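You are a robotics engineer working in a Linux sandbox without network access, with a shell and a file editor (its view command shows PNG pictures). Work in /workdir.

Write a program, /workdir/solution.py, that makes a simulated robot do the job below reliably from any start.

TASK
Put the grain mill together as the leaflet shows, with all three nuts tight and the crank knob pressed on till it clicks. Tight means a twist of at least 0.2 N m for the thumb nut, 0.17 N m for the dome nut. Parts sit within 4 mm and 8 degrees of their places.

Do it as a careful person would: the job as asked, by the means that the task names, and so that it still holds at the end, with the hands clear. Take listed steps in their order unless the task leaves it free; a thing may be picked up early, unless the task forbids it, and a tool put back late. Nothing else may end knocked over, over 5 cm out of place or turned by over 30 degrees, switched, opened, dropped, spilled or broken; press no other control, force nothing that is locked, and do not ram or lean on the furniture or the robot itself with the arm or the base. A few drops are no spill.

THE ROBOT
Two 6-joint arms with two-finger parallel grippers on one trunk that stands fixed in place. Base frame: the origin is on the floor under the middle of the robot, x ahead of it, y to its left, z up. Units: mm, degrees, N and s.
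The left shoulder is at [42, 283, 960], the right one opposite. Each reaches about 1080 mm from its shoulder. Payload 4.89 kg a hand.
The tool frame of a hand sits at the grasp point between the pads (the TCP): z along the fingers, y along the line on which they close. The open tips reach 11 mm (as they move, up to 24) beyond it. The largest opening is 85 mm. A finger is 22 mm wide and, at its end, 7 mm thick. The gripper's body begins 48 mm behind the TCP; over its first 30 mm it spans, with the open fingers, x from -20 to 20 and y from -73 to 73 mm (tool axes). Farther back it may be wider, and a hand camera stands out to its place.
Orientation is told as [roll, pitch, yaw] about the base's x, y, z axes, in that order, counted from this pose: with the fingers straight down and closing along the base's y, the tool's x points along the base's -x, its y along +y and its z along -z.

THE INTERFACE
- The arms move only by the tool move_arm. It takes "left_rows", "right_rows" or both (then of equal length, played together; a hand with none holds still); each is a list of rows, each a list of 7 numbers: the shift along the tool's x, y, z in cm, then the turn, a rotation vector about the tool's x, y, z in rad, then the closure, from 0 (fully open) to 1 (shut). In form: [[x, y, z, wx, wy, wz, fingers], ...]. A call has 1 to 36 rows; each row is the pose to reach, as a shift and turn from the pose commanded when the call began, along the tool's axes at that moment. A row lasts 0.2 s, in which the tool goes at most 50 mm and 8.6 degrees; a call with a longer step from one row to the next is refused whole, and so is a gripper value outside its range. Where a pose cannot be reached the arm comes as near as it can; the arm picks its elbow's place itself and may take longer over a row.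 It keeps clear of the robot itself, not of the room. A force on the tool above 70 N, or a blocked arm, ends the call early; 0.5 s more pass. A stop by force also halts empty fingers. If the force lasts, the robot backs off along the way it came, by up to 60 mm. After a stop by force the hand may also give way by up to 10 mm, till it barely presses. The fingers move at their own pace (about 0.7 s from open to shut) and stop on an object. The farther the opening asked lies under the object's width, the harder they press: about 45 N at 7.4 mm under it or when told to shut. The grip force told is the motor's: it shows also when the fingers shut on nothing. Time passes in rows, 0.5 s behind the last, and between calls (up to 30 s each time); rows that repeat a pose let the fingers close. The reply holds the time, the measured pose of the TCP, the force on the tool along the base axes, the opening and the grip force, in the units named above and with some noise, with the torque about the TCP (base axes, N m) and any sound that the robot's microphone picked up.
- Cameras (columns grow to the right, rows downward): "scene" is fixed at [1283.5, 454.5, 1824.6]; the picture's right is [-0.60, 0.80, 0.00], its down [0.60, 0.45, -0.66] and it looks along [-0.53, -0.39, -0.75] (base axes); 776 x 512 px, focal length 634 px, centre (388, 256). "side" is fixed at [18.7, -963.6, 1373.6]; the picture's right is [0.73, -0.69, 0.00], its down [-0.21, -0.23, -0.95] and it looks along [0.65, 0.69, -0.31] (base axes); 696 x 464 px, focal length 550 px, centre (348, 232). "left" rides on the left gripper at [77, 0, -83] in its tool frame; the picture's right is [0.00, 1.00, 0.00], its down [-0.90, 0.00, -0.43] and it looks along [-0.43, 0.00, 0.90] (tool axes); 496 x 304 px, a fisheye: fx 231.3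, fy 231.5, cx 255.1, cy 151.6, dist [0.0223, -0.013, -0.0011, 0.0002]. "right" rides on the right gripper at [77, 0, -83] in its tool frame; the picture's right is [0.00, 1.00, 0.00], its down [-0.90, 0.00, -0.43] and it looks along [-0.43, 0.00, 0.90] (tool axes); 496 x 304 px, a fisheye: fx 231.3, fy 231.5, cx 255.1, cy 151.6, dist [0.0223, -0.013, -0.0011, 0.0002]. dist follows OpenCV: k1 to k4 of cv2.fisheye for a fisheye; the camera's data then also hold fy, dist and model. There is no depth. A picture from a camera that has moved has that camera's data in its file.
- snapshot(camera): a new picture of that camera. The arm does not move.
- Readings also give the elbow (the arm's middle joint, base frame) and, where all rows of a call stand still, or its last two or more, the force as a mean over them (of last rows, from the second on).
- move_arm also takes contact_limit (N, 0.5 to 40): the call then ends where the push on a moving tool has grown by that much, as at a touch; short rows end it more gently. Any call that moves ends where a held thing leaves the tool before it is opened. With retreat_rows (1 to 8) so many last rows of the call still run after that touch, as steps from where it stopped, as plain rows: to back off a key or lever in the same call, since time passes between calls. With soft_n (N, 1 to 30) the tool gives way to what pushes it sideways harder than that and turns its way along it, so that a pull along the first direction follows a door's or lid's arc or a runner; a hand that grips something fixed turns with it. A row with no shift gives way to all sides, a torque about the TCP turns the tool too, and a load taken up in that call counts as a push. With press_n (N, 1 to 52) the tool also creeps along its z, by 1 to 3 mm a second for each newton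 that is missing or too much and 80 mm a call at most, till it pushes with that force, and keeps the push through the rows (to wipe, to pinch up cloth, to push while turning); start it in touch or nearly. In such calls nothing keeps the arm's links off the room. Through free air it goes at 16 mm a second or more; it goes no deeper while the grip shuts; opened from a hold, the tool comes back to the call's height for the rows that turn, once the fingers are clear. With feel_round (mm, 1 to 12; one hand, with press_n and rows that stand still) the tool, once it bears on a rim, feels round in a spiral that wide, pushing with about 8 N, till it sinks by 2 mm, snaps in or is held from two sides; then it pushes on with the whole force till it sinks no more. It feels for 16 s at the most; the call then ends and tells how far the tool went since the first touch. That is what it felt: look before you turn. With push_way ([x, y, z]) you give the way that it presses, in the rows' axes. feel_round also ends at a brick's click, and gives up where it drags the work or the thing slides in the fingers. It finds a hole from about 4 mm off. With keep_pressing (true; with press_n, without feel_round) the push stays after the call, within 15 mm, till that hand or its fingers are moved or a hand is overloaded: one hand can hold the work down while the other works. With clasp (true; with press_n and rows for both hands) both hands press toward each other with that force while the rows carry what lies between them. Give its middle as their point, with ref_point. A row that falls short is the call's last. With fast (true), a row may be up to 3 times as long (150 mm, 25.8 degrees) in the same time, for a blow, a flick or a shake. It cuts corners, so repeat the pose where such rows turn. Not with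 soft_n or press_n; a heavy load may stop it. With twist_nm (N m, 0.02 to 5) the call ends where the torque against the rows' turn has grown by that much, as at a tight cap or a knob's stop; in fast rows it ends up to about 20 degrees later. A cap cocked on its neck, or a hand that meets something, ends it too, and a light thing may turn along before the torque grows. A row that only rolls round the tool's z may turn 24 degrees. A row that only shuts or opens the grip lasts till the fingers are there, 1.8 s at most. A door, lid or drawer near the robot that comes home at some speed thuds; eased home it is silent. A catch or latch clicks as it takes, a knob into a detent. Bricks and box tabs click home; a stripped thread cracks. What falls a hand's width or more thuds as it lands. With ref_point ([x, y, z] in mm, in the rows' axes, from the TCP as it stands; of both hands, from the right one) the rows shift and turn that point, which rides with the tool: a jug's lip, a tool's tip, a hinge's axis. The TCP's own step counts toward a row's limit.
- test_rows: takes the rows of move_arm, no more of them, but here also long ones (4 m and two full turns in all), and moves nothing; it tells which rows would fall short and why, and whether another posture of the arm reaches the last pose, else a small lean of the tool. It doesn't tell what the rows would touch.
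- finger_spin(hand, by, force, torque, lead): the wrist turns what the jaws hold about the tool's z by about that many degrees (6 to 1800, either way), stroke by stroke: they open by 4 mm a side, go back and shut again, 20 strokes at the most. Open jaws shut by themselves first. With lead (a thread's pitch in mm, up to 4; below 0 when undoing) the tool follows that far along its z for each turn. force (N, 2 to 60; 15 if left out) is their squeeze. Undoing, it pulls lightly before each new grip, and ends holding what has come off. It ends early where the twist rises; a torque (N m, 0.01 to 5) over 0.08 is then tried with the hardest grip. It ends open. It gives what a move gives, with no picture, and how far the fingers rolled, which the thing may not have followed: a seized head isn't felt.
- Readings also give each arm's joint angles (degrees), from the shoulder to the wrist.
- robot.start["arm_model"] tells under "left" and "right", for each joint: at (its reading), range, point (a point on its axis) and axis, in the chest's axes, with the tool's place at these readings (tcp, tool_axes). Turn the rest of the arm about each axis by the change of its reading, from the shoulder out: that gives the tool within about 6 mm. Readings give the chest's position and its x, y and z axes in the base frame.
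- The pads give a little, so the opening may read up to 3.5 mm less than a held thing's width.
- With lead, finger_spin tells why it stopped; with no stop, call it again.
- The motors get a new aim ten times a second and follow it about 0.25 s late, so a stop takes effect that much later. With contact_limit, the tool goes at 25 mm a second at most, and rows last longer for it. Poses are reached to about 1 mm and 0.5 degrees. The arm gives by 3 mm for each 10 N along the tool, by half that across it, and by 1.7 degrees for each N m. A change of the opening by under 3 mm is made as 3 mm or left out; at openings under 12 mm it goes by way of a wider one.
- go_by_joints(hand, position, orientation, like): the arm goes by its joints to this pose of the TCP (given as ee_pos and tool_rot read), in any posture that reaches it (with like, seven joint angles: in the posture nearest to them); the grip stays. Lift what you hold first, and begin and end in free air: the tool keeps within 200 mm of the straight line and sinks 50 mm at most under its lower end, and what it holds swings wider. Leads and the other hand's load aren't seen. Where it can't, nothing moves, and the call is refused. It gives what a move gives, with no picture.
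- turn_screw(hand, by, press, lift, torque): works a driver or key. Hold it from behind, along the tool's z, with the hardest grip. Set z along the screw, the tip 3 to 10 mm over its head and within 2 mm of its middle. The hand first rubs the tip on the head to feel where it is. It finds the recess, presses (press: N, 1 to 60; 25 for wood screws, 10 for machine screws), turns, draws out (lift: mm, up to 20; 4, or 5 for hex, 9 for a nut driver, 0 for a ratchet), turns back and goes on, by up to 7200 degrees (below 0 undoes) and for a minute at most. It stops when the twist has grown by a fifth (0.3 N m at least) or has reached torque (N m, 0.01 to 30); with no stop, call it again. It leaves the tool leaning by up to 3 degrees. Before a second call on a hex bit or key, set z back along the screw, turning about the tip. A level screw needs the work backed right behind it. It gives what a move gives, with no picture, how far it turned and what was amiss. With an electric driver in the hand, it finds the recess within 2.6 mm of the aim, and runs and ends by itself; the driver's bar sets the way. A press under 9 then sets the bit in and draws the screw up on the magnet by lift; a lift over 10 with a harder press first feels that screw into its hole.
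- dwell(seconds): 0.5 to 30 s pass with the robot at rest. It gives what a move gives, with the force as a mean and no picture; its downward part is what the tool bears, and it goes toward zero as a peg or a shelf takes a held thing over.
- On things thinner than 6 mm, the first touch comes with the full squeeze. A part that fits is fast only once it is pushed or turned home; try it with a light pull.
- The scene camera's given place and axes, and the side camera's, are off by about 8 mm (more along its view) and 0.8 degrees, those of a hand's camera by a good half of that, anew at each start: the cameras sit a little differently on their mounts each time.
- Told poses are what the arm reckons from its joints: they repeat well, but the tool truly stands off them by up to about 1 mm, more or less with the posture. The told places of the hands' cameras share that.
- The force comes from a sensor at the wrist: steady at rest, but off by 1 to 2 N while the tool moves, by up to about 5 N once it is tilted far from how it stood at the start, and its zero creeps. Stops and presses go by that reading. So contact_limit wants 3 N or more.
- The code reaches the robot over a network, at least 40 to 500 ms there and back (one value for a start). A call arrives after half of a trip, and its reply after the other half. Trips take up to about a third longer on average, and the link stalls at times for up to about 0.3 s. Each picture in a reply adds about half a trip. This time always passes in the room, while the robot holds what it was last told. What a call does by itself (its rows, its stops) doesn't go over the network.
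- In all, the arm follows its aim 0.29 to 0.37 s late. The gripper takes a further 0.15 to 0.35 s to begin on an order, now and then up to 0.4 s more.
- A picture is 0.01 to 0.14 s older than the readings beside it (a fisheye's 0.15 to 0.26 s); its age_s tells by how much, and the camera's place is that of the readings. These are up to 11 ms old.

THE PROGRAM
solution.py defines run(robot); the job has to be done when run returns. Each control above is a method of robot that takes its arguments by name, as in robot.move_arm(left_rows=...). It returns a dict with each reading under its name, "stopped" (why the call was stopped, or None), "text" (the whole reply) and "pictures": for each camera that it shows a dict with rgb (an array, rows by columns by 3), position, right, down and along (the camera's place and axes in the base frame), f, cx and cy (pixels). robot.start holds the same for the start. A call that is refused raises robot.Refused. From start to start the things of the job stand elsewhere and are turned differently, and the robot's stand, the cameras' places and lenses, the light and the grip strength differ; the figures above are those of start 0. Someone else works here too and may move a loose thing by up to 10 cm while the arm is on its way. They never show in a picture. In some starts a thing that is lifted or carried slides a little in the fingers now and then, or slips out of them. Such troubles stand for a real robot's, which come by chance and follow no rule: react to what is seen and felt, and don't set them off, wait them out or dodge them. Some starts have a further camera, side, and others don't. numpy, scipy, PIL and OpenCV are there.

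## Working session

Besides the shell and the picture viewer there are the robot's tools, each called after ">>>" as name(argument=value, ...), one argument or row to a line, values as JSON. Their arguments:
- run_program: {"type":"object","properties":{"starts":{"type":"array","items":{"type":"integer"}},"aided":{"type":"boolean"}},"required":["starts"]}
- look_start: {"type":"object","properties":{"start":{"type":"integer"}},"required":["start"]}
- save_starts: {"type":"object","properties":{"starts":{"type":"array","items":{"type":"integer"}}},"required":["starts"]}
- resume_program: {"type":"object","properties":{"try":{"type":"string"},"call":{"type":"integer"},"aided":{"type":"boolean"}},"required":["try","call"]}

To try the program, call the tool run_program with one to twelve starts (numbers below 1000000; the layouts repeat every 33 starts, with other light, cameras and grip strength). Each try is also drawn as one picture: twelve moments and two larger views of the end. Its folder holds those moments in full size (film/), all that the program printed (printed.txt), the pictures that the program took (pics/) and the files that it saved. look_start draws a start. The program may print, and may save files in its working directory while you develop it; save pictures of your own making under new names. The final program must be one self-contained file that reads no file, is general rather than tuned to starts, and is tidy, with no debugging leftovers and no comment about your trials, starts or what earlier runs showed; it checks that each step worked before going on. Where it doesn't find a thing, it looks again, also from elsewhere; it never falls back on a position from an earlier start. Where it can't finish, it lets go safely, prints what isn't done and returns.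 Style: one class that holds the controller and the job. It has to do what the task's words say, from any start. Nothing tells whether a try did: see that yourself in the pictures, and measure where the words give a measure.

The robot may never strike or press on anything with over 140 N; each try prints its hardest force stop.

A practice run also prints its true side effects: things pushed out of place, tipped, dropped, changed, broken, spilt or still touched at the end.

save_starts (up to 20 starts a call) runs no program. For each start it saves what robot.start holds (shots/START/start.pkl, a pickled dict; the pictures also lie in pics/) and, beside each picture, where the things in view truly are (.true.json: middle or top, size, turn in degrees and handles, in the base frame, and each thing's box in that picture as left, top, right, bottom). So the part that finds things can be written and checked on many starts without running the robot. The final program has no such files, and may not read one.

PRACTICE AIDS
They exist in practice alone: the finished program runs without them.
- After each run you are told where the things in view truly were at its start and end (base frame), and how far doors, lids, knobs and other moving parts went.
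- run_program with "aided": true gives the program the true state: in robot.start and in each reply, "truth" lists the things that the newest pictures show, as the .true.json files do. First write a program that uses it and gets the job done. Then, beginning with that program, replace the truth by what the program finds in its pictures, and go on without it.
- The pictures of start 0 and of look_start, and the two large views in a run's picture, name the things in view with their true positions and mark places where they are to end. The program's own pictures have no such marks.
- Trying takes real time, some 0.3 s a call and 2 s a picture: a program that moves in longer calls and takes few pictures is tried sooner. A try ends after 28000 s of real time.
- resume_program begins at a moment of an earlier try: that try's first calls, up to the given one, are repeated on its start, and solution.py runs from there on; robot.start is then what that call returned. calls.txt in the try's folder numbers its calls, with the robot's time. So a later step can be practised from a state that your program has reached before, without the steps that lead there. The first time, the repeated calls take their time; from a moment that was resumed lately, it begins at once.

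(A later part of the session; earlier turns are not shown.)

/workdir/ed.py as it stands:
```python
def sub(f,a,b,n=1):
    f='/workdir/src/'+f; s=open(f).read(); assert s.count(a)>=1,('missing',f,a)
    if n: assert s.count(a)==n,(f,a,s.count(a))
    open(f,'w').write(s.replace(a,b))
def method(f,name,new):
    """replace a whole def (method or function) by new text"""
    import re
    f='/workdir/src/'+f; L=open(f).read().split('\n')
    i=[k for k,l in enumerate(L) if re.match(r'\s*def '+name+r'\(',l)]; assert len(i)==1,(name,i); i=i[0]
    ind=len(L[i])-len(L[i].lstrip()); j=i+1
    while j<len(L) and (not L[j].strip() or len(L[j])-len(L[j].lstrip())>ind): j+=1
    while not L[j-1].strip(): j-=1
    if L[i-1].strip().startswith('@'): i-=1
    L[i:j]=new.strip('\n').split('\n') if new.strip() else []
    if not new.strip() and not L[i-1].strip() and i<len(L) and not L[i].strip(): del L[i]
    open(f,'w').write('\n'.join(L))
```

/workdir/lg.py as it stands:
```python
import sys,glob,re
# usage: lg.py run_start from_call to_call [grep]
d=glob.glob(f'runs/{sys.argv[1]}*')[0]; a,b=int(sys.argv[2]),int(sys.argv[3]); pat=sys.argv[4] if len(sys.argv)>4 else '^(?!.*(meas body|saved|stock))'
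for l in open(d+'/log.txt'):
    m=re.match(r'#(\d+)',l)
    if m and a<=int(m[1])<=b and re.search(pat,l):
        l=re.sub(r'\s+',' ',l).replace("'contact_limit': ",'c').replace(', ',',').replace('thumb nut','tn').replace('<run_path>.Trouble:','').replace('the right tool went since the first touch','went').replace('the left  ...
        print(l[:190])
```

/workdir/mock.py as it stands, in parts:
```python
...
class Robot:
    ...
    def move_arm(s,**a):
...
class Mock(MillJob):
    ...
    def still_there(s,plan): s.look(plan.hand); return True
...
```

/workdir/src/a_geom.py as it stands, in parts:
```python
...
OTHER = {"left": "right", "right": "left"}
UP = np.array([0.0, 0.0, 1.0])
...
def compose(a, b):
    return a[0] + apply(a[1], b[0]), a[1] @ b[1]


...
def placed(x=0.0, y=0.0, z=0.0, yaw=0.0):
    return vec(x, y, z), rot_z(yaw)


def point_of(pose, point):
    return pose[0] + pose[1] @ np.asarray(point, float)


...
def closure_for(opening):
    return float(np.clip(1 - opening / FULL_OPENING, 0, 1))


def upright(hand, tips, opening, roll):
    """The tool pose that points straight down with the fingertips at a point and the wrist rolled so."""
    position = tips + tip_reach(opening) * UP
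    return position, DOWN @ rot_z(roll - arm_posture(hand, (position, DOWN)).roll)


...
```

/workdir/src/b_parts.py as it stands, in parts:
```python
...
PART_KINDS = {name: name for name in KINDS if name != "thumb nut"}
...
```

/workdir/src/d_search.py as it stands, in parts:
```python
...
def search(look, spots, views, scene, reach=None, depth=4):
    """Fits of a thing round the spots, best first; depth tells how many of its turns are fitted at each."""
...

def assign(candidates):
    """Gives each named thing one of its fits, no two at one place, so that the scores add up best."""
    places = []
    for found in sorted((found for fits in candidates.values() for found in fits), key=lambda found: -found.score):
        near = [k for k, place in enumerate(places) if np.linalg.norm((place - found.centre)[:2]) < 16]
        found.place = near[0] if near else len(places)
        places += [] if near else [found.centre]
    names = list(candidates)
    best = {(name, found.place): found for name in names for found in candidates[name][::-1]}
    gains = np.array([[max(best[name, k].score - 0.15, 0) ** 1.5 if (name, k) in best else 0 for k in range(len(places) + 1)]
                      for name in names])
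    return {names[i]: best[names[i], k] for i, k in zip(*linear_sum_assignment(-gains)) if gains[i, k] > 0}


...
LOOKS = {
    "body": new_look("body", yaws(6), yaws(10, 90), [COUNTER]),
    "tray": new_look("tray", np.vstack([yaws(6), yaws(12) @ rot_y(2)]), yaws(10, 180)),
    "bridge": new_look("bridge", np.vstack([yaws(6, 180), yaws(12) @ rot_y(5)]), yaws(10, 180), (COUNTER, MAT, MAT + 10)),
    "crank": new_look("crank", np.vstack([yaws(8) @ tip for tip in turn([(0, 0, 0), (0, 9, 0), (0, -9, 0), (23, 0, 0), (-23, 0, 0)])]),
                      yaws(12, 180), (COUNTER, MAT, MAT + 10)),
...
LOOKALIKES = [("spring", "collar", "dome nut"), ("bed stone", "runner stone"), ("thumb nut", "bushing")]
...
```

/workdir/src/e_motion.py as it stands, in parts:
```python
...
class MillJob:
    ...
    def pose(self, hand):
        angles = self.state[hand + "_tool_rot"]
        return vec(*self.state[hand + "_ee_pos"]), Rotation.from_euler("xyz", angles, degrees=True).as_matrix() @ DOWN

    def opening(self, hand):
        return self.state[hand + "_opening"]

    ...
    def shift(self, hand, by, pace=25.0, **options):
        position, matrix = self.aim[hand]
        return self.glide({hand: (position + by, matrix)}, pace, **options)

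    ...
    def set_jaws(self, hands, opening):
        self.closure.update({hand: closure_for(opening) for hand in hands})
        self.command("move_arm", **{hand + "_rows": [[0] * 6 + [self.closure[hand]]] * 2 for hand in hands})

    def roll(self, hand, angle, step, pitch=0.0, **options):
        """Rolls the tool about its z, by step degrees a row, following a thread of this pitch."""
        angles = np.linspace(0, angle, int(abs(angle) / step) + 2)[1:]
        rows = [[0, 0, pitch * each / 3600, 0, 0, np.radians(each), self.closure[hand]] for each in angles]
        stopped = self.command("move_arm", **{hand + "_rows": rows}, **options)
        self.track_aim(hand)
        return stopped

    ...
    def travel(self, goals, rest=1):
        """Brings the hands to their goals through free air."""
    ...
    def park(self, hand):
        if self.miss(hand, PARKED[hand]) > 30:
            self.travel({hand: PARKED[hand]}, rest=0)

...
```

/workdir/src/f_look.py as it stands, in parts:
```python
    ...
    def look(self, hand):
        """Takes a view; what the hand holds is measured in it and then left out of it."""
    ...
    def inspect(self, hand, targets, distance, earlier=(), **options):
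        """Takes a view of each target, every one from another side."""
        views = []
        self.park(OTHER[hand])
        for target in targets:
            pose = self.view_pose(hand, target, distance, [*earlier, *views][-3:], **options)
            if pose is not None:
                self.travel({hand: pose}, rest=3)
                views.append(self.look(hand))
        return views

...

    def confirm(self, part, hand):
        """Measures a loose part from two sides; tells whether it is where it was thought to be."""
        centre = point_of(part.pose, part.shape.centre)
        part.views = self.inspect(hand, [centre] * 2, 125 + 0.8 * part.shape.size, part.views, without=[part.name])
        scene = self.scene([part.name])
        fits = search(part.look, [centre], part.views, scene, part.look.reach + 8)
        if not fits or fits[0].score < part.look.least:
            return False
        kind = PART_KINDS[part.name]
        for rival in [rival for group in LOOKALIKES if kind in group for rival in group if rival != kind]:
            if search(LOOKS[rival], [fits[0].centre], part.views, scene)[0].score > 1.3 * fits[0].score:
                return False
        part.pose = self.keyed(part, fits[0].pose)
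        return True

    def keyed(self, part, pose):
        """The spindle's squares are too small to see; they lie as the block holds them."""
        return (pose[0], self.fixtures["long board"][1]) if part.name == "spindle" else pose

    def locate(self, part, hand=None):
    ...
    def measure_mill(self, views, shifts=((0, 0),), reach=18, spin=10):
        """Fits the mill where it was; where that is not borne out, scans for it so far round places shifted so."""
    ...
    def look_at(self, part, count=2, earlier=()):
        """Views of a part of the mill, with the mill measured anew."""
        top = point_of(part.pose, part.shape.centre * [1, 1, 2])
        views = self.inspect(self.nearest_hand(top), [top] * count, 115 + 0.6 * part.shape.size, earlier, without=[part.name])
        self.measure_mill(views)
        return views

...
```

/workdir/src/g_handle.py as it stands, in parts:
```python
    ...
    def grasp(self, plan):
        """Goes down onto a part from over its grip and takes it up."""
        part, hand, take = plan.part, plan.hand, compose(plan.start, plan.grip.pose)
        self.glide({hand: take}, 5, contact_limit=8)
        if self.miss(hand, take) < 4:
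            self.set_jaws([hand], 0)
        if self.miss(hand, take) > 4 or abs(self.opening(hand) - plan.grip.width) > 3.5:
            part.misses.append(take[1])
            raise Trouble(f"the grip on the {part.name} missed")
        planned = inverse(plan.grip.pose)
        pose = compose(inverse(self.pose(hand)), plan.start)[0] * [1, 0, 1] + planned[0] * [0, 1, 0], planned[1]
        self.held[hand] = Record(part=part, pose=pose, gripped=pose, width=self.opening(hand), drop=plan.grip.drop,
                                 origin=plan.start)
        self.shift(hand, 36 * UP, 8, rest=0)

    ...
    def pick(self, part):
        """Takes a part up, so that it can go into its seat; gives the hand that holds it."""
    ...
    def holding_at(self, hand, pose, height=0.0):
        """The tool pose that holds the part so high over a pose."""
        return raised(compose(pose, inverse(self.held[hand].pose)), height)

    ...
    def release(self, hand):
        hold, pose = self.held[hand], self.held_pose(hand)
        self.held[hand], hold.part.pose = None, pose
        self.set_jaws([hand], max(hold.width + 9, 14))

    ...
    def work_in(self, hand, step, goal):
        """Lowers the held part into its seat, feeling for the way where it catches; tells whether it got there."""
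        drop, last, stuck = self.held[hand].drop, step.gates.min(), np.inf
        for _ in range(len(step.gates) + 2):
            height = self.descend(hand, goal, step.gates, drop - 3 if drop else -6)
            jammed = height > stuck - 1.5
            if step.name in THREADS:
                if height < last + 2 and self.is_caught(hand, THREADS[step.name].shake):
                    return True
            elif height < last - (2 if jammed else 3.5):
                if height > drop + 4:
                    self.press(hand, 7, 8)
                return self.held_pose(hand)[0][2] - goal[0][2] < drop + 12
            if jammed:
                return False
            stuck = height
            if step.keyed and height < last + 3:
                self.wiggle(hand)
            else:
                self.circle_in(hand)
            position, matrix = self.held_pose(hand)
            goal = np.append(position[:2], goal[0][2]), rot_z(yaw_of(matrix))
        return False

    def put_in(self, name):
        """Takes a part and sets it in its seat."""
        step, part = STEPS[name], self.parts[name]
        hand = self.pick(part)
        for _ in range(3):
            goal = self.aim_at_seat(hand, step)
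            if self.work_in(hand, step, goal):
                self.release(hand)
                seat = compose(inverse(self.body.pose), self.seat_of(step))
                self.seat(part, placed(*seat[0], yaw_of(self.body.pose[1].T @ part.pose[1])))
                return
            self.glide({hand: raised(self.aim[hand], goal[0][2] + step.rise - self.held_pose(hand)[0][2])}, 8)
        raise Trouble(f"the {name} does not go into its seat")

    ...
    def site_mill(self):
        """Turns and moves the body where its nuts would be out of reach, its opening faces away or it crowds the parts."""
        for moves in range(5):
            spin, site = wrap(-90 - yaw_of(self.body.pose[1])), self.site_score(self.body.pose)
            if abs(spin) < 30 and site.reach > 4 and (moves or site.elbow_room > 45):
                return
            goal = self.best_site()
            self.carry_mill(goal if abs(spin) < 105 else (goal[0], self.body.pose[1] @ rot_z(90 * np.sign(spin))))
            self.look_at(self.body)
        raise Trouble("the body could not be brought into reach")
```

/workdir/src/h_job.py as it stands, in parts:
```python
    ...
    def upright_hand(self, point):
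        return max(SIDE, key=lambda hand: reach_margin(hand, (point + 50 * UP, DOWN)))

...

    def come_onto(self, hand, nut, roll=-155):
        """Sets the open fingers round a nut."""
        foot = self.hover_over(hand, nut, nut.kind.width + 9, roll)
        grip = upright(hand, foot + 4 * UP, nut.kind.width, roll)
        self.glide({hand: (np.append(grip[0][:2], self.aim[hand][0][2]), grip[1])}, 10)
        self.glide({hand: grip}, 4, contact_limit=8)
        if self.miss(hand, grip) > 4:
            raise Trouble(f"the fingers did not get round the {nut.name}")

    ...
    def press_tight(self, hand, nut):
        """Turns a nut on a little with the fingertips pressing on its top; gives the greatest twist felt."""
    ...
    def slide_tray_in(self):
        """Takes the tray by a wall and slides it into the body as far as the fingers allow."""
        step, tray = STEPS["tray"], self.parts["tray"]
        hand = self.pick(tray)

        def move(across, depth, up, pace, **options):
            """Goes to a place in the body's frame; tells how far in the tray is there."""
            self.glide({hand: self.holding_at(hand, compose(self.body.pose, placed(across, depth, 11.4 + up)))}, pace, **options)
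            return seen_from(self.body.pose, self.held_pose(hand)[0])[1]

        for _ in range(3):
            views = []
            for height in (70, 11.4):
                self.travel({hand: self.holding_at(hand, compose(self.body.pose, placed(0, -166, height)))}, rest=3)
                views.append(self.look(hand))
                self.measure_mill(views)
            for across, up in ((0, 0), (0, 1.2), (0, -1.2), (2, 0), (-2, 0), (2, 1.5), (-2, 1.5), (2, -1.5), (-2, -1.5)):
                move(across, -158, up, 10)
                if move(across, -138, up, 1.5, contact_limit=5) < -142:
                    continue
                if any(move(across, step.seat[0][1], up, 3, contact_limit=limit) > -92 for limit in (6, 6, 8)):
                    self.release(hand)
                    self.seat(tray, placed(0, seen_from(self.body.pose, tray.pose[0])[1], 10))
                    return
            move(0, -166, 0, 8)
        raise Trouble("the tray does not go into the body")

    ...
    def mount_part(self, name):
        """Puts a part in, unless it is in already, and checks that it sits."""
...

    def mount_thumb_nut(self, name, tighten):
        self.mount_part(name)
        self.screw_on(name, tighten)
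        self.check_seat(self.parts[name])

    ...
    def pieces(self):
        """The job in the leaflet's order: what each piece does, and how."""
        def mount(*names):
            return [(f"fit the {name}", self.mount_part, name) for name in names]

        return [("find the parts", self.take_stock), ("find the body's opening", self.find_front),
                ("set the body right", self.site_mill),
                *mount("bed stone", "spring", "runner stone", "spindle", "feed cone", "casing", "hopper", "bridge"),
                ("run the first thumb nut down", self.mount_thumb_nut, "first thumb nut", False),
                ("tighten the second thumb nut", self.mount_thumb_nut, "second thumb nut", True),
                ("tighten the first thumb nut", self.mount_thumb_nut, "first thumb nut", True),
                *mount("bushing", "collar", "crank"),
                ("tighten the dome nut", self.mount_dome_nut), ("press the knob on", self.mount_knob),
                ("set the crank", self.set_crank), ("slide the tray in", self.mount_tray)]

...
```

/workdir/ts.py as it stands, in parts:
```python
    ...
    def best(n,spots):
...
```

```bash
cd /workdir && export OMP_NUM_THREADS=1 && cat > e1.py <<'E'
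from ed import *
method('f_look.py','confirm','''
    def confirm(self, part, hand):
        """Measures a loose part from two sides, or four if in doubt how it lies; tells whether it is where it was."""
        centre, scene, views = point_of(part.pose, part.shape.centre), self.scene([part.name]), []
        for _ in range(2):
            views += self.inspect(hand, [centre] * 2, 125 + 0.8 * part.shape.size, views or part.views, without=[part.name])
            fits = search(part.look, [centre], views, scene, part.look.reach + 8, 30 if part.shape.size < 50 else 6)
            if not fits or fits[0].score < 0.7 * part.look.least or not in_doubt(fits, part.kind.reversible):
                break
        part.views = views
        if not fits or fits[0].score < part.look.least:
            return False
        kind = PART_KINDS[part.name]
        for rival in [rival for group in LOOKALIKES if kind in group for rival in group if rival != kind]:
            if search(LOOKS[rival], [fits[0].centre], views, scene)[0].score > 1.3 * fits[0].score:
                return False
        part.pose = self.keyed(part, fits[0].pose)
        return True
''')
sub('d_search.py','''def assign(candidates):''','''def in_doubt(fits, reversible):
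    """Whether a fit that lies quite another way is nearly as good as the best."""
    cosines = [found.pose[1][:, 2] @ fits[0].pose[1][:, 2] for found in fits if found.score > 0.85 * fits[0].score]
    return min(np.abs(cosines) if reversible else cosines) < 0.93


def assign(candidates):''')
sub('g_handle.py','abs(self.opening(hand) - plan.grip.width) > 3.5:','not -3.5 < self.opening(hand) - plan.grip.width < 2:')
sub('g_handle.py','drop - 3 if drop else -6','drop - 1 if drop else -6')
sub('g_handle.py','''            if self.work_in(hand, step, goal):
                self.release(hand)
''','''            if self.work_in(hand, step, goal):
                if self.held[hand].drop:
                    self.shift(hand, 1.2 * UP)
                self.release(hand)
''')
sub('h_job.py','''        hand = self.pick(tray)
''','''        self.look_at(self.body)
        hand = self.pick(tray)
''')
sub('h_job.py','''            views = []
            for height in (70, 11.4):
                self.travel({hand: self.holding_at(hand, compose(self.body.pose, placed(0, -166, height)))}, rest=3)
                views.append(self.look(hand))
                self.measure_mill(views)
''','''            self.travel({hand: self.holding_at(hand, compose(self.body.pose, placed(0, -166, 11.4)))}, rest=3)
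            self.look(hand)
''')
sub('h_job.py','''    def mount_thumb_nut(self, name, tighten):''','''    def mount_bridge(self):
        if self.parts["bridge"].seat is None:
            self.straighten_spindle()
        self.mount_part("bridge")

    def mount_thumb_nut(self, name, tighten):''')
sub('h_job.py','''"casing", "hopper", "bridge"),
''','''"casing", "hopper"),
                ("fit the bridge", self.mount_bridge),
''')
sub('h_job.py','''    def come_onto(self, hand, nut, roll=-155):''','''    def straighten_spindle(self):
        """Pinches the spindle's tip from two ways, which brings it over the mill's middle if it leans."""
        tip = point_of(self.body.pose, (0, 0, 227))
        hand = self.upright_hand(tip)
        self.park(OTHER[hand])
        self.closure[hand] = closure_for(44)
        self.travel({hand: upright(hand, tip, 6, -45)})
        for angle in (90, 0):
            self.set_jaws([hand], 0)
            self.set_jaws([hand], 44)
            self.roll(hand, angle, 22)

    def come_onto(self, hand, nut, roll=-155):''')
E
python3 e1.py; ./mk.sh; cat mock.py | head -80; cat mall.sh
```

```text
import pickle,sys,time,traceback
import solution as S
from solution import *
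F={**pickle.load(open('found0.pkl','rb')),**pickle.load(open('found1.pkl','rb'))}
T0=pickle.load(open('truth0.pkl','rb'))
start0=pickle.load(open('shots/0/start.pkl','rb'))
S.fit=lambda shape,pose,*a,**k: pose
S.edge_score=lambda *a: .5
S.paint_score=lambda *a: .5
S.refit=lambda look,pose,*a,**k: Record(pose=pose,score=.5)
S.print=lambda *a:0
class Refused(Exception): pass
class Robot:
    Refused=Refused
    def __init__(s):
        s.start=dict(start0); s.P={h:(vec(*start0[h+'_ee_pos']),DOWN) for h in SIDE}; s.op={h:85.3 for h in SIDE}; s.t=0; s.n=0; s.worst={}; s.turned=0
    def move_arm(s,**a):
        j=s.job; stopped=None; s.n+=1; text=''
        for h in SIDE:
            rows=a.get(h+'_rows')
            if rows is None: continue
            rows=np.array(rows,float); assert 1<=len(rows)<=36,len(rows)
            poses=compose(s.P[h],(rows[:,:3]*10,turn(np.degrees(rows[:,3:6]))))
            allp=np.vstack([s.P[h][0],poses[0]]); allm=np.concatenate([[s.P[h][1]],poses[1]])
            st=turn_of(np.swapaxes(allm[:-1],1,2)@allm[1:]); pure=abs(st[:,:2]).max(1)<.01
            if np.linalg.norm(np.diff(allp,axis=0),axis=1).max()>50 or (np.linalg.norm(st,axis=1)>np.where(pure,24,8.6)).any(): raise Refused('long row '+traceback.extract_stack()[-4].name)
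            where=next(f.name for f in traceback.extract_stack()[::-1] if f.name not in('move_arm','command','play','glide','shift','travel','settle','park','inspect','<genexpr>'))
            m=reach_margin(h,poses).min()
            if m<-4: s.worst[f'reach:{where}:{j.what}']=round(m)
            if j.body.pose is not None and where not in('descend','grasp','come_onto','stroke','roll','touch_top','set_jaws','press','carry_mill','move','push_tray_home','aim_at_seat'):
                c,r=hand_balls(h,poses,j.tool_balls(h)); g=gaps(j.blocks(),c,r).min(1)
                if g.min()<min(0,g[0]-1,g[-1]-1): s.worst[f'hit:{where}:{j.what}']=round(g.min())
            s.P[h]=(poses[0][-1],poses[1][-1]); n=len(rows)
            if where=='touch_top' and 'contact_limit' in a: stopped='force'; s.P[h]=raised(s.P[h],6)
            if 'twist_nm' in a:
                s.turned+=1
                if a['twist_nm']<.2 and s.turned>6 or 'press_n' in a: stopped='torque'; s.turned=0
            if 'press_n' in a: text='heard: snap'
            want=85.3*(1-rows[-1,6])
            if rows[-1,6]<1 or where=='touch_top': s.op[h]=want
            elif where=='stroke': s.op[h]=25
            elif where=='set_jaws':
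                up=traceback.extract_stack()[-4].name; s.op[h]={'grasp':s.width,'carry_mill':8,'set_crank':24}.get(up,0)
            elif not j.held[h] and where not in('roll','carry_mill'): s.op[h]=0
        s.t+=n*.2+1
        r=dict(start0,stopped=stopped,text=text,time_s=s.t)
        for h in SIDE:
            r[h+'_ee_pos']=s.P[h][0].tolist(); r[h+'_tool_rot']=Rotation.from_matrix(s.P[h][1]@DOWN).as_euler('xyz',degrees=True).tolist(); r[h+'_opening']=s.op[h]
        return r
    width=0
class Mock(MillJob):
    what=''; pics=0
    def take_stock(s):
        f=F[s.st]; s.mount={h:EYE for h in SIDE}; s.plans=[]
        for n,p in f.items():
            if n in s.parts: s.parts[n].pose=p
            else: s.fixtures[n]=p
        s.parts['crank'].pose=compose(f['crank'],placed(-45))
        t=[x for x in T0[s.st%33] if x['name']=='mill body'][0]; s.body.pose=(f['body'][0],rot_z(t['yaw']))
        for n,p in s.parts.items():
            if p.pose is None: p.pose=(f['small board'][0]+[-60,-150,0],np.eye(3)); s.plans.append('missing '+n)
        s.parts['spindle'].pose=s.keyed(s.parts['spindle'],s.parts['spindle'].pose)
    def look(s,h): s.pics+=1; s.robot.t+=.7; return Record(eye=compose(s.pose(h),EYE))
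    def confirm(s,part,hand):
        part.views=s.inspect(hand,[point_of(part.pose,part.shape.centre)]*2,125+.8*part.shape.size,part.views,without=[part.name])
        if len(part.views)<2: s.robot.worst['views:'+part.name]=len(part.views)
        return True
    def look_at(s,part,*a,**k):
        v=super().look_at(part,*a,**k)
        if len(v)<2: s.robot.worst['seatviews:'+part.name]=len(v)
        return v
    def measure_spin(s,part,*a): s.seat(part,placed(*part.seat[0],yaw_of(part.seat[1])))
    def still_there(s,plan): s.look(plan.hand); return True
    def is_caught(s,hand): return True
    def reach_for(s,step,planner):
        p=super().reach_for(step,planner)
        if not p: return p
        s.robot.width=p.grip.width
        if planner.__name__=='plan_move': s.plans.append(f'SHIFT{r1(p.goal[0]-s.fixtures["small board"][0],0)}w{p.grip.width}t{slant(p.goal[1]):.0f}')
        if p.score<-14 or planner.__name__=='plan_move': s.plans.append(f"{step.name[:7]}:{p.hand[0]}{p.score:.0f}/t{slant(compose(p.start,p.grip.pose)[1]@DOWN):.0f}")
export OMP_NUM_THREADS=1; rm -f /tmp/fail_*; (python3 mock.py 'range(33,66,2)' > o0.txt 2>&1 &  python3 mock.py 'range(34,66,2)' > o1.txt 2>&1; wait); cat o0.txt o1.txt | sort -n
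```

```bash
cd /workdir && export OMP_NUM_THREADS=1 && sed -i 's/def is_caught(s,hand)/def is_caught(s,hand,shake)/' mock.py && sed -n 80,120p mock.py && timeout 500 python3 mock.py '[33,35]'
```

```text
        if p.score<-14 or planner.__name__=='plan_move': s.plans.append(f"{step.name[:7]}:{p.hand[0]}{p.score:.0f}/t{slant(compose(p.start,p.grip.pose)[1]@DOWN):.0f}")
        return p
    def descend(s,hand,goal,gates,lowest):
        return super().descend(hand,goal,gates,s.held[hand].drop if lowest!=-4 else 0)
    def carry_mill(s,goal):
        s.plans.append(f'MOVE{r1(goal[0][:2]-s.body.pose[0][:2],0)}{wrap(yaw_of(goal[1])-yaw_of(s.body.pose[1])):.0f}'); super().carry_mill(goal)
    def attempt(s,action,*a):
        s.what=(a[0] if a else action.__name__)
        try: action(*a)
        except (Trouble,Refused) as e:
            s.plans.append(f'!!{s.what}: {e} @'+'>'.join(f.name for f in traceback.extract_tb(e.__traceback__)[2:-1]))
            pickle.dump({k:v for k,v in s.__dict__.items() if k!='robot'},open(f'/tmp/fail_{s.st%33}_{s.what[:5]}.pkl','wb'))
            if 'grip' in str(e) and s.what in STEPS:
                part=s.parts[s.what]; seat=compose(inverse(s.body.pose),s.seat_of(STEPS[s.what])); s.seat(part,seat)
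            else: raise Trouble('x')
S.darkness=lambda view,pose: .3 if abs(wrap(yaw_of(pose[1])-yaw_of(J.body.pose[1])))<5 else 1
for st in [] if __name__!='__main__' else eval(sys.argv[1]) if len(sys.argv)>1 else sorted(F):
    if st not in F: continue
    r=Robot(); J=j=Mock(r); r.job=j; j.st=st; t=time.process_time()
    try: j.run()
    except Exception: traceback.print_exc(limit=-3)
    print(st%33,f'cpu{time.process_time()-t:.0f} t{r.t:.0f} n{r.n} p{j.pics}',*j.plans,r.worst,flush=True)
0 cpu0 t8 n2 p1 {}
2 cpu0 t7 n2 p1 missing spring {}Traceback (most recent call last):
  File "/workdir/solution.py", line 1667, in measure_mill
    for hit in scan(shape, last[0] + (*shift, 0), turns, [COUNTER], sights_of(views), reach)[:3]]
               ~~~~^^^^^^^^^^^^^^^^^^^^^^^^^^^^^^^^^^^^^^^^^^^^^^^^^^^^^^^^^^^^^^^^^^^^^^^^^
  File "/workdir/solution.py", line 964, in scan
    turns, picks, slopes, table, share = spread_out(view, eye, points, shown)
                                         ~~~~~~~~~~^^^^^^^^^^^^^^^^^^^^^^^^^^
  File "/workdir/solution.py", line 955, in spread_out
    pixels = to_pixels(view.lens, eye, places)
                       ^^^^^^^^^
AttributeError: 'types.SimpleNamespace' object has no attribute 'lens'
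Traceback (most recent call last):
  File "/workdir/solution.py", line 1667, in measure_mill
    for hit in scan(shape, last[0] + (*shift, 0), turns, [COUNTER], sights_of(views), reach)[:3]]
               ~~~~^^^^^^^^^^^^^^^^^^^^^^^^^^^^^^^^^^^^^^^^^^^^^^^^^^^^^^^^^^^^^^^^^^^^^^^^^
  File "/workdir/solution.py", line 964, in scan
    turns, picks, slopes, table, share = spread_out(view, eye, points, shown)
                                         ~~~~~~~~~~^^^^^^^^^^^^^^^^^^^^^^^^^^
  File "/workdir/solution.py", line 955, in spread_out
    pixels = to_pixels(view.lens, eye, places)
                       ^^^^^^^^^
AttributeError: 'types.SimpleNamespace' object has no attribute 'lens'
```

```bash
cd /workdir && export OMP_NUM_THREADS=1 && python3 - <<'E'
s=open('mock.py').read()
s=s.replace("S.edge_score=lambda *a: .5","S.edge_score=lambda *a: .6")
s=s.replace("    def move_arm(s,**a):","    def dwell(s,**a): return s.last\n    def move_arm(s,**a):")
s=s.replace("        return r\n    width=0","        s.last=r; return r\n    width=0")
s=s.replace("    def still_there(s,plan)","    def press_tight(s,*a): super().press_tight(*a); return 1\n    def still_there(s,plan)")
open('mock.py','w').write(s)
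E
timeout 500 python3 mock.py '[33,35,36]'
```

```text
0 cpu18 t1398 n388 p143 MOVE[-52.0, 8.0]-91 SHIFT[-60.0, -167.0, 15.0]w30t90 knob:r-8/t8 {}
2 cpu21 t1441 n400 p145 missing spring MOVE[-13.0, 19.0]-90 MOVE[0.0, 0.0]-86 SHIFT[-20.0, 580.0, 8.0]w5t0 tray:l-0/t0 {}
3 cpu17 t1360 n378 p141 SHIFT[-10.0, 510.0, 9.0]w30t0 feed co:r-8/t10 spring:r-20/t15 feed co:l-15/t30 {}
```

>>> run_program(
  starts=[66,68,69,76],
  aided=true,
)

```text
start 66: the program ran to its end; ended at 1865 s after 700 calls; force stops 0; side effects: none; picture: runs/033_start66/film.png
truly, at the start (base frame, mm): mill body middle [737.0, -29.0, 1013.0], turned 1.0 degrees; bed stone middle [659.0, 486.0, 933.0], turned 51.0 degrees; mill spring middle [843.0, -343.0, 933.0], turned 118.0 degrees; runner stone middle [657.0, 344.0, 934.0], turned -176.0 degrees; mill spindle middle [810.0, 255.0, 1011.0], turned -90.0 degrees; feed cone middle [825.0, -290.0, 934.0], turned -90.0 degrees; stone casing middle [792.0, 355.0, 948.0], turned -90.0 degrees; grain hopper middle [792.0, 485.0, 951.0], turned -90.0 degrees; mill bridge middle [750.0, -163.0, 938.0], turned 0.0 degrees; bronze bushing middle [736.0, -334.0, 932.0], turned 94.0 degrees; nylon collar middle [762.0, -261.0, 933.0], turned 162.0 degrees; mill crank middle [740.0, -220.0, 948.0], turned 0.0 degrees; flour tray middle [751.0, 150.0, 946.0], turned -90.0 degrees; thumb nut middle [655.0, -266.0, 930.0], turned 89.0 degrees; thumb nut middle [673.0, -333.0, 930.0], turned 11.0 degrees; dome nut middle [775.0, -340.0, 933.0], turned -90.0 degrees
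truly, at the end (base frame, mm): mill body middle [688.0, -16.0, 1013.0], turned -90.0 degrees; bed stone middle [687.0, -16.0, 1000.0], turned 6.0 degrees; runner stone middle [688.0, -16.0, 1021.0], turned 161.0 degrees; mill spindle middle [689.0, -17.0, 1062.0], turned -104.0 degrees; feed cone middle [689.0, -16.0, 1043.0], turned -29.0 degrees; stone casing middle [688.0, -17.0, 1015.0], turned -112.0 degrees; grain hopper middle [688.0, -18.0, 1061.0], turned -127.0 degrees; mill bridge middle [688.0, -16.0, 1095.0], turned 90.0 degrees; bronze bushing middle [689.0, -17.0, 1100.0], turned 160.0 degrees; nylon collar middle [690.0, -17.0, 1120.0], turned -177.0 degrees; mill crank middle [681.0, -62.0, 1145.0], turned -100.0 degrees; flour tray middle [661.0, -15.0, 948.0], turned -90.0 degrees; thumb nut middle [687.0, 46.0, 1107.0], turned 111.0 degrees; thumb nut middle [688.0, -78.0, 1107.0], turned -11.0 degrees; dome nut middle [689.0, -18.0, 1149.0], turned -114.0 degrees; crank knob middle [673.0, -107.0, 1161.0], turned -37.0 degrees
the mill is not where it was
the mill is not where it was
the bridge is not in its seat
the tray is not home
the tray is not home
The mill is put together.

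start 68: the program ran to its end; ended at 1638 s after 667 calls; force stops 0; side effects: none; picture: runs/033_start68/film.png
truly, at the start (base frame, mm): mill body middle [677.0, 61.0, 1013.0], turned 86.0 degrees; bed stone middle [572.0, 586.0, 933.0], turned 44.0 degrees; mill spring middle [773.0, -143.0, 927.0], turned -91.0 degrees; runner stone middle [749.0, 236.0, 934.0], turned -103.0 degrees; mill spindle middle [736.0, 363.0, 1011.0], turned -90.0 degrees; feed cone middle [725.0, -190.0, 934.0], turned -90.0 degrees; stone casing middle [639.0, 415.0, 948.0], turned -81.0 degrees; grain hopper middle [716.0, 593.0, 951.0], turned -90.0 degrees; mill bridge middle [650.0, -63.0, 938.0], turned 0.0 degrees; bronze bushing middle [675.0, -231.0, 932.0], turned -137.0 degrees; nylon collar middle [625.0, -240.0, 933.0], turned -90.0 degrees; mill crank middle [640.0, -120.0, 948.0], turned 0.0 degrees; flour tray middle [619.0, 255.0, 946.0], turned 12.0 degrees; thumb nut middle [541.0, -168.0, 924.0], turned 48.0 degrees; thumb nut middle [575.0, -242.0, 930.0], turned -90.0 degrees; dome nut middle [748.0, -247.0, 933.0], turned -59.0 degrees
truly, at the end (base frame, mm): mill body middle [666.0, 80.0, 1013.0], turned -90.0 degrees; bed stone middle [666.0, 80.0, 1000.0], turned -3.0 degrees; runner stone middle [667.0, 80.0, 1021.0], turned 173.0 degrees; mill spindle middle [667.0, 79.0, 1062.0], turned 176.0 degrees; feed cone middle [667.0, 79.0, 1043.0], turned -52.0 degrees; stone casing middle [666.0, 80.0, 1015.0], turned -112.0 degrees; grain hopper middle [666.0, 80.0, 1061.0], turned -133.0 degrees; mill bridge middle [667.0, 79.0, 1095.0], turned 90.0 degrees; bronze bushing middle [667.0, 79.0, 1100.0], turned -165.0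 degrees; nylon collar middle [667.0, 78.0, 1120.0], turned -68.0 degrees; mill crank middle [667.0, 33.0, 1145.0], turned -90.0 degrees; flour tray middle [639.0, 80.0, 948.0], turned -90.0 degrees; thumb nut middle [666.0, 142.0, 1107.0], turned 47.0 degrees; thumb nut middle [666.0, 18.0, 1107.0], turned -154.0 degrees; dome nut middle [667.0, 78.0, 1149.0], turned -144.0 degrees; crank knob middle [667.0, -13.0, 1161.0], turned -61.0 degrees
the mill is not where it was
The mill is put together.

start 69: the program ran to its end; ended at 1680 s after 685 calls; force stops 0; side effects: none; picture: runs/033_start69/film.png
truly, at the start (base frame, mm): mill body middle [662.0, 91.0, 1013.0], turned -90.0 degrees; bed stone middle [573.0, 642.0, 933.0], turned -65.0 degrees; mill spring middle [776.0, -212.0, 927.0], turned -81.0 degrees; runner stone middle [555.0, 411.0, 934.0], turned -95.0 degrees; mill spindle middle [710.0, 377.0, 1011.0], turned -90.0 degrees; feed cone middle [759.0, -172.0, 931.0], turned -45.0 degrees; stone casing middle [730.0, 480.0, 948.0], turned 95.0 degrees; grain hopper middle [693.0, 607.0, 951.0], turned -90.0 degrees; mill bridge middle [640.0, -51.0, 938.0], turned 4.0 degrees; bronze bushing middle [624.0, -179.0, 932.0], turned -86.0 degrees; nylon collar middle [628.0, -229.0, 933.0], turned -86.0 degrees; mill crank middle [634.0, -109.0, 948.0], turned 4.0 degrees; flour tray middle [618.0, 263.0, 946.0], turned 79.0 degrees; thumb nut middle [574.0, -186.0, 930.0], turned 81.0 degrees; thumb nut middle [565.0, -234.0, 930.0], turned -31.0 degrees; dome nut middle [678.0, -226.0, 933.0], turned -86.0 degrees
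truly, at the end (base frame, mm): mill body middle [660.0, 90.0, 1013.0], turned -90.0 degrees; bed stone middle [660.0, 89.0, 1000.0], turned -128.0 degrees; mill spring middle [661.0, 89.0, 1000.0], turned 33.0 degrees; runner stone middle [660.0, 89.0, 1021.0], turned 84.0 degrees; mill spindle middle [660.0, 89.0, 1062.0], turned 86.0 degrees; feed cone middle [660.0, 89.0, 1043.0], turned -160.0 degrees; stone casing middle [660.0, 89.0, 1015.0], turned 60.0 degrees; grain hopper middle [659.0, 88.0, 1061.0], turned -140.0 degrees; mill bridge middle [660.0, 89.0, 1095.0], turned 89.0 degrees; bronze bushing middle [661.0, 88.0, 1100.0], turned -45.0 degrees; nylon collar middle [661.0, 88.0, 1120.0], turned -67.0 degrees; mill crank middle [661.0, 42.0, 1145.0], turned -90.0 degrees; flour tray middle [633.0, 90.0, 948.0], turned -90.0 degrees; thumb nut middle [660.0, 28.0, 1107.0], turned 70.0 degrees; thumb nut middle [660.0, 152.0, 1107.0], turned -44.0 degrees; dome nut middle [661.0, 87.0, 1149.0], turned 49.0 degrees
the bridge slipped out of the fingers
the tray does not go into the body
The mill is put together.

start 76: the program ran to its end; ended at 1582 s after 581 calls; force stops 0; side effects: none; picture: runs/033_start76/film.png
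truly, at the start (base frame, mm): mill body middle [728.0, -34.0, 1013.0], turned -90.0 degrees; bed stone middle [637.0, 412.0, 933.0], turned -37.0 degrees; mill spring middle [775.0, -340.0, 933.0], turned -90.0 degrees; runner stone middle [646.0, 301.0, 934.0], turned -94.0 degrees; mill spindle middle [760.0, 247.0, 1011.0], turned -94.0 degrees; feed cone middle [793.0, -251.0, 934.0], turned 156.0 degrees; stone casing middle [768.0, 341.0, 948.0], turned 166.0 degrees; grain hopper middle [760.0, 477.0, 951.0], turned -94.0 degrees; mill bridge middle [700.0, -163.0, 938.0], turned 0.0 degrees; bronze bushing middle [810.0, -177.0, 925.0], turned -94.0 degrees; nylon collar middle [732.0, -262.0, 933.0], turned -54.0 degrees; mill crank middle [690.0, -220.0, 948.0], turned 0.0 degrees; flour tray middle [693.0, 147.0, 946.0], turned -94.0 degrees; thumb nut middle [625.0, -285.0, 930.0], turned -90.0 degrees; thumb nut middle [606.0, -330.0, 930.0], turned -169.0 degrees; dome nut middle [725.0, -340.0, 933.0], turned -90.0 degrees
truly, at the end (base frame, mm): mill body middle [690.0, -19.0, 1013.0], turned -91.0 degrees; bed stone middle [690.0, -19.0, 1000.0], turned -87.0 degrees; mill spring middle [689.0, -19.0, 1000.0], turned -69.0 degrees; runner stone middle [690.0, -19.0, 1021.0], turned -5.0 degrees; mill spindle middle [691.0, -20.0, 1062.0], turned -6.0 degrees; feed cone middle [690.0, -19.0, 1043.0], turned -56.0 degrees; stone casing middle [690.0, -19.0, 1015.0], turned 136.0 degrees; grain hopper middle [690.0, -19.0, 1061.0], turned -133.0 degrees; mill bridge middle [691.0, -19.0, 1095.0], turned 89.0 degrees; bronze bushing middle [691.0, -20.0, 1100.0], turned -92.0 degrees; nylon collar middle [691.0, -20.0, 1120.0], turned -13.0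 degrees; mill crank middle [689.0, -66.0, 1145.0], turned -92.0 degrees; flour tray middle [660.0, -17.0, 948.0], turned -91.0 degrees; thumb nut middle [692.0, 43.0, 1107.0], turned -58.0 degrees; thumb nut middle [689.0, -81.0, 1107.0], turned 164.0 degrees; dome nut middle [691.0, -21.0, 1149.0], turned -3.0 degrees
the tray is not home
the tray is not home
The mill is put together.
```

```bash
cd /workdir && for s in 66 68 69 76; do echo "--- $s"; python3 lg.py 033_start$s 0 2000 '==|!!!!|SLID|HUNT|NOT THERE|felt|REFUSED|spin |False' | cut -c1-130; done
```

```text
--- 66
#0 t0 == 0 take_stock cpu 1 
#27 t71 == 1 find_front cpu 75 
#29 t108 == 2 site_mill cpu 76 
#42 t143 == 3 mount_part bed stone cpu 76 
#61 t191 == 4 mount_part spring cpu 79 
#83 t250 == 5 mount_part runner stone cpu 85 
#103 t300 spin runner stone 63.3 err [0.0,0.7,-0.0] tilt 0/0 yaw -26/155 
#103 t300 == 6 mount_part spindle cpu 88 
#122 t346 == 7 mount_part feed cone cpu 91 
#144 t408 == 8 mount_part casing cpu 94 
#156 t436 gauge SLID [3.3,-1.5,0.1] [2.6,5.7,-1.4] 0.43 err [0.6,-0.1,0.4] tilt 6/3 yaw -28/-111 
#166 t466 == 9 mount_part hopper cpu 99 
#186 t519 == 10 mount_bridge cpu 105 
#205 t566 !!!! CLEAR  the mill is not where it was 
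#244 t678 !!!! CLEAR  the mill is not where it was 
#286 t783 !!!! CLEAR  the bridge is not in its seat 
#310 t845 == 11 mount_thumb_nut first tn False cpu 121 
#356 t976 == 12 mount_thumb_nut second tn True cpu 126 
#408 t1124 felt second tn 0.29 
#412 t1132 == 13 mount_thumb_nut first tn True cpu 130 
#435 t1181 felt first tn 0.27 
#445 t1198 felt first tn 0.29 
#449 t1206 == 14 mount_part bushing cpu 132 
#453 t1214 confirm bushing False 2 0.04 err [55.0,-55.6,0.1] tilt 0/0 yaw -0/90 
#459 t1226 HUNT bushing 0 err [-0.2,1.5,0.3] tilt 0/0 yaw -2/90 
#481 t1282 == 15 mount_part collar cpu 139 
#500 t1329 == 16 mount_part crank cpu 142 
#519 t1375 == 17 mount_dome_nut cpu 145 
#530 t1405 gauge SLID [0.4,0.0,1.9] [-0.2,-0.1,0.0] 0.46 err [-0.3,1.4,-0.3] tilt 0/0 yaw 5/-62 
#545 t1435 spin crank -29.1 err [0.6,3.8,5.0] tilt 0/8 yaw -118/-117 
#579 t1547 felt dome nut 0.24 
#584 t1558 spin crank -146.4 err [0.6,1.3,-0.0] tilt 0/0 yaw 125/125 
#588 t1570 == 18 mount_knob cpu 157 
#615 t1640 spin crank -145.9 err [-1.3,1.6,-0.0] tilt 0/0 yaw 125/125 
#617 t1644 spin crank -145.9 err [-0.6,1.4,-0.0] tilt 0/0 yaw 125/125 
#631 t1680 == 19 set_crank cpu 166 
#644 t1710 spin crank -0.8 err [0.1,1.9,0.0] tilt 0/0 yaw -89/-89 
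#644 t1710 == 20 mount_tray cpu 170 
#681 t1803 !!!! CLEAR  the tray is not home 
#688 t1824 !!!! CLEAR  the tray is not home 
#699 t1861 !!!! CLEAR NoneType: None 
--- 68
#0 t0 == 0 take_stock cpu 1 
#27 t66 == 1 find_front cpu 96 
#30 t105 == 2 site_mill cpu 97 
#56 t174 == 3 mount_part bed stone cpu 98 
#76 t219 == 4 mount_part spring cpu 101 
#102 t285 == 5 mount_part runner stone cpu 109 
#123 t338 spin runner stone 171.0 err [0.8,0.2,-0.0] tilt 0/0 yaw 82/-98 
#123 t338 == 6 mount_part spindle cpu 113 
#142 t383 == 7 mount_part feed cone cpu 115 
#163 t444 == 8 mount_part casing cpu 119 
#175 t474 gauge SLID [2.1,-2.9,3.4] [3.6,-0.9,-2.2] 0.36 err [3.0,-3.0,-1.6] tilt 4/4 yaw -29/-112 
#185 t502 == 9 mount_part hopper cpu 124 
#196 t528 gauge SLID [1.2,-1.7,2.3] [2.1,0.6,-1.2] 0.48 err [1.3,1.1,-0.5] tilt 2/3 yaw -29/-131 
#205 t553 == 10 mount_bridge cpu 131 
#226 t602 gauge SLID [0.9,0.0,1.7] [-0.1,0.1,-0.1] 0.44 err [-0.3,-0.1,-0.0] tilt 1/1 yaw 90/90 
#233 t618 == 11 mount_thumb_nut first tn False cpu 134 
#250 t655 caught False 4.5 of 5.0 dF [-2.1,-2.2,-1.1] 
#286 t762 == 12 mount_thumb_nut second tn True cpu 140 
#340 t902 felt second tn 0.15 
#350 t919 felt second tn 0.32 
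#354 t926 == 13 mount_thumb_nut first tn True cpu 145 
#375 t965 felt first tn 0.27 
#386 t983 felt first tn 0.27 
#397 t1002 felt first tn 0.27 
#410 t1026 felt first tn 0.25 
#415 t1034 == 14 mount_part bushing cpu 146 
#437 t1084 == 15 mount_part collar cpu 150 
#458 t1136 == 16 mount_part crank cpu 154 
#469 t1159 !!!! CLEAR  the mill is not where it was 
#498 t1222 == 17 mount_dome_nut cpu 159 
#525 t1281 spin crank 81.0 err [-2.6,0.6,5.0] tilt 0/7 yaw -9/-10 
#557 t1383 felt dome nut 0.25 
#562 t1394 spin crank -7.5 err [-1.6,1.0,0.0] tilt 0/1 yaw -98/-97 
#566 t1404 == 18 mount_knob cpu 171 
#582 t1441 spin crank -6.5 err [-3.0,0.9,0.0] tilt 0/1 yaw -97/-97 
#584 t1444 spin crank -6.7 err [-3.0,0.9,0.0] tilt 0/1 yaw -97/-97 
#597 t1472 == 19 set_crank cpu 178 
#610 t1496 spin crank -0.8 err [-1.4,1.6,0.0] tilt 0/1 yaw -91/-90 
#610 t1496 == 20 mount_tray cpu 183 
#666 t1634 !!!! CLEAR NoneType: None 
--- 69
#0 t0 == 0 take_stock cpu 1 
#27 t66 == 1 find_front cpu 82 
#30 t104 == 2 site_mill cpu 83 
#30 t104 == 3 mount_part bed stone cpu 83 
#49 t153 == 4 mount_part spring cpu 85 
#87 t266 == 5 mount_part runner stone cpu 97 
#107 t316 spin runner stone 52.6 err [-0.3,0.0,-0.0] tilt 0/0 yaw -38/-128 
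#107 t316 == 6 mount_part spindle cpu 100 
#126 t356 == 7 mount_part feed cone cpu 103 
#146 t409 == 8 mount_part casing cpu 106 
#167 t463 == 9 mount_part hopper cpu 111 
#187 t516 == 10 mount_bridge cpu 117 
#205 t557 !!!! CLEAR  the bridge slipped out of the fingers 
#220 t588 HUNT bridge 0 err [0.9,-0.6,-0.6] tilt 0/0 yaw 9/10 
#240 t631 == 11 mount_thumb_nut first tn False cpu 124 
#287 t765 == 12 mount_thumb_nut second tn True cpu 129 
#304 t799 caught False 4.3 of 5.0 dF [-3.1,-2.9,-1.2] 
#343 t908 felt second tn 0.28 
#347 t915 == 13 mount_thumb_nut first tn True cpu 134 
#368 t954 felt first tn 0.3 
#372 t961 == 14 mount_part bushing cpu 135 
#395 t1020 == 15 mount_part collar cpu 139 
#406 t1046 gauge SLID [-3.2,-0.0,0.3] [0.0,-13.5,-0.0] 0.36 err [3.5,-1.0,-2.7] tilt 13/0 yaw -23/-67 
#418 t1076 == 16 mount_part crank cpu 143 
#437 t1116 == 17 mount_dome_nut cpu 146 
#464 t1175 spin crank 141.4 err [0.3,-1.9,5.0] tilt 0/7 yaw 51/51 
#495 t1277 felt dome nut 0.23 
#500 t1287 spin crank -6.5 err [-2.4,1.7,0.0] tilt 0/1 yaw -97/-96 
#504 t1296 == 18 mount_knob cpu 159 
#516 t1326 spin crank -5.7 err [-0.9,1.2,0.0] tilt 0/1 yaw -96/-96 
#518 t1329 spin crank -5.8 err [-1.0,1.3,0.0] tilt 0/1 yaw -96/-96 
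#531 t1357 == 19 set_crank cpu 163 
#544 t1380 spin crank -0.6 err [-1.9,1.3,0.0] tilt 0/1 yaw -91/-90 
#544 t1380 == 20 mount_tray cpu 167 
#621 t1526 !!!! CLEAR  the tray does not go into the body 
#642 t1581 gauge SLID [-0.8,-0.0,0.8] [0.1,-5.6,0.1] 0.53 err [0.1,-2.2,4.3] tilt 6/1 yaw -90/-90 
#666 t1624 gauge SLID [-2.9,0.2,4.1] [-0.4,0.3,-0.5] 0.53 err [-0.2,-3.4,3.5] tilt 1/4 yaw -90/-90 
#684 t1675 !!!! CLEAR NoneType: None 
--- 76
#0 t0 == 0 take_stock cpu 1 
#27 t73 == 1 find_front cpu 64 
#29 t103 == 2 site_mill cpu 65 
#42 t136 == 3 mount_part bed stone cpu 65 
#61 t185 == 4 mount_part spring cpu 68 
#83 t246 == 5 mount_part runner stone cpu 73 
#103 t297 spin runner stone 141.2 err [-0.0,0.1,0.0] tilt 0/0 yaw 51/-127 
#103 t297 == 6 mount_part spindle cpu 76 
#123 t344 == 7 mount_part feed cone cpu 79 
#144 t404 == 8 mount_part casing cpu 83 
#156 t434 gauge SLID [4.7,-1.2,2.7] [2.8,3.5,-1.6] 0.46 err [0.7,-0.3,-1.3] tilt 5/4 yaw -30/137 
#166 t464 == 9 mount_part hopper cpu 87 
#177 t492 gauge SLID [1.1,-1.6,2.0] [1.2,0.2,-0.7] 0.60 err [0.6,0.4,0.0] tilt 1/1 yaw -30/-131 
#186 t519 == 10 mount_bridge cpu 94 
#214 t588 == 11 mount_thumb_nut first tn False cpu 97 
#259 t723 == 12 mount_thumb_nut second tn True cpu 103 
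#313 t879 felt second tn 0.32 
#318 t888 == 13 mount_thumb_nut first tn True cpu 108 
#340 t939 felt first tn 0.31 
#344 t947 == 14 mount_part bushing cpu 110 
#366 t1002 == 15 mount_part collar cpu 114 
#385 t1054 == 16 mount_part crank cpu 118 
#404 t1103 == 17 mount_dome_nut cpu 121 
#431 t1162 spin crank -127.5 err [1.4,-1.9,5.0] tilt 0/8 yaw 142/142 
#465 t1280 felt dome nut 0.26 
#470 t1291 spin crank -144.8 err [0.9,-1.3,0.0] tilt 0/1 yaw 125/125 
#474 t1302 == 18 mount_knob cpu 133 
#485 t1329 spin crank -144.3 err [-0.5,-1.8,-0.0] tilt 0/1 yaw 125/125 
#487 t1332 spin crank -144.9 err [0.0,-1.7,-0.0] tilt 0/1 yaw 124/125 
#502 t1372 == 19 set_crank cpu 137 
#515 t1404 spin crank -0.6 err [0.4,-0.0,0.0] tilt 0/0 yaw -91/-90 
#515 t1404 == 20 mount_tray cpu 141 
#564 t1525 !!!! CLEAR  the tray is not home 
#570 t1544 !!!! CLEAR  the tray is not home 
#580 t1577 !!!! CLEAR NoneType: None 
```

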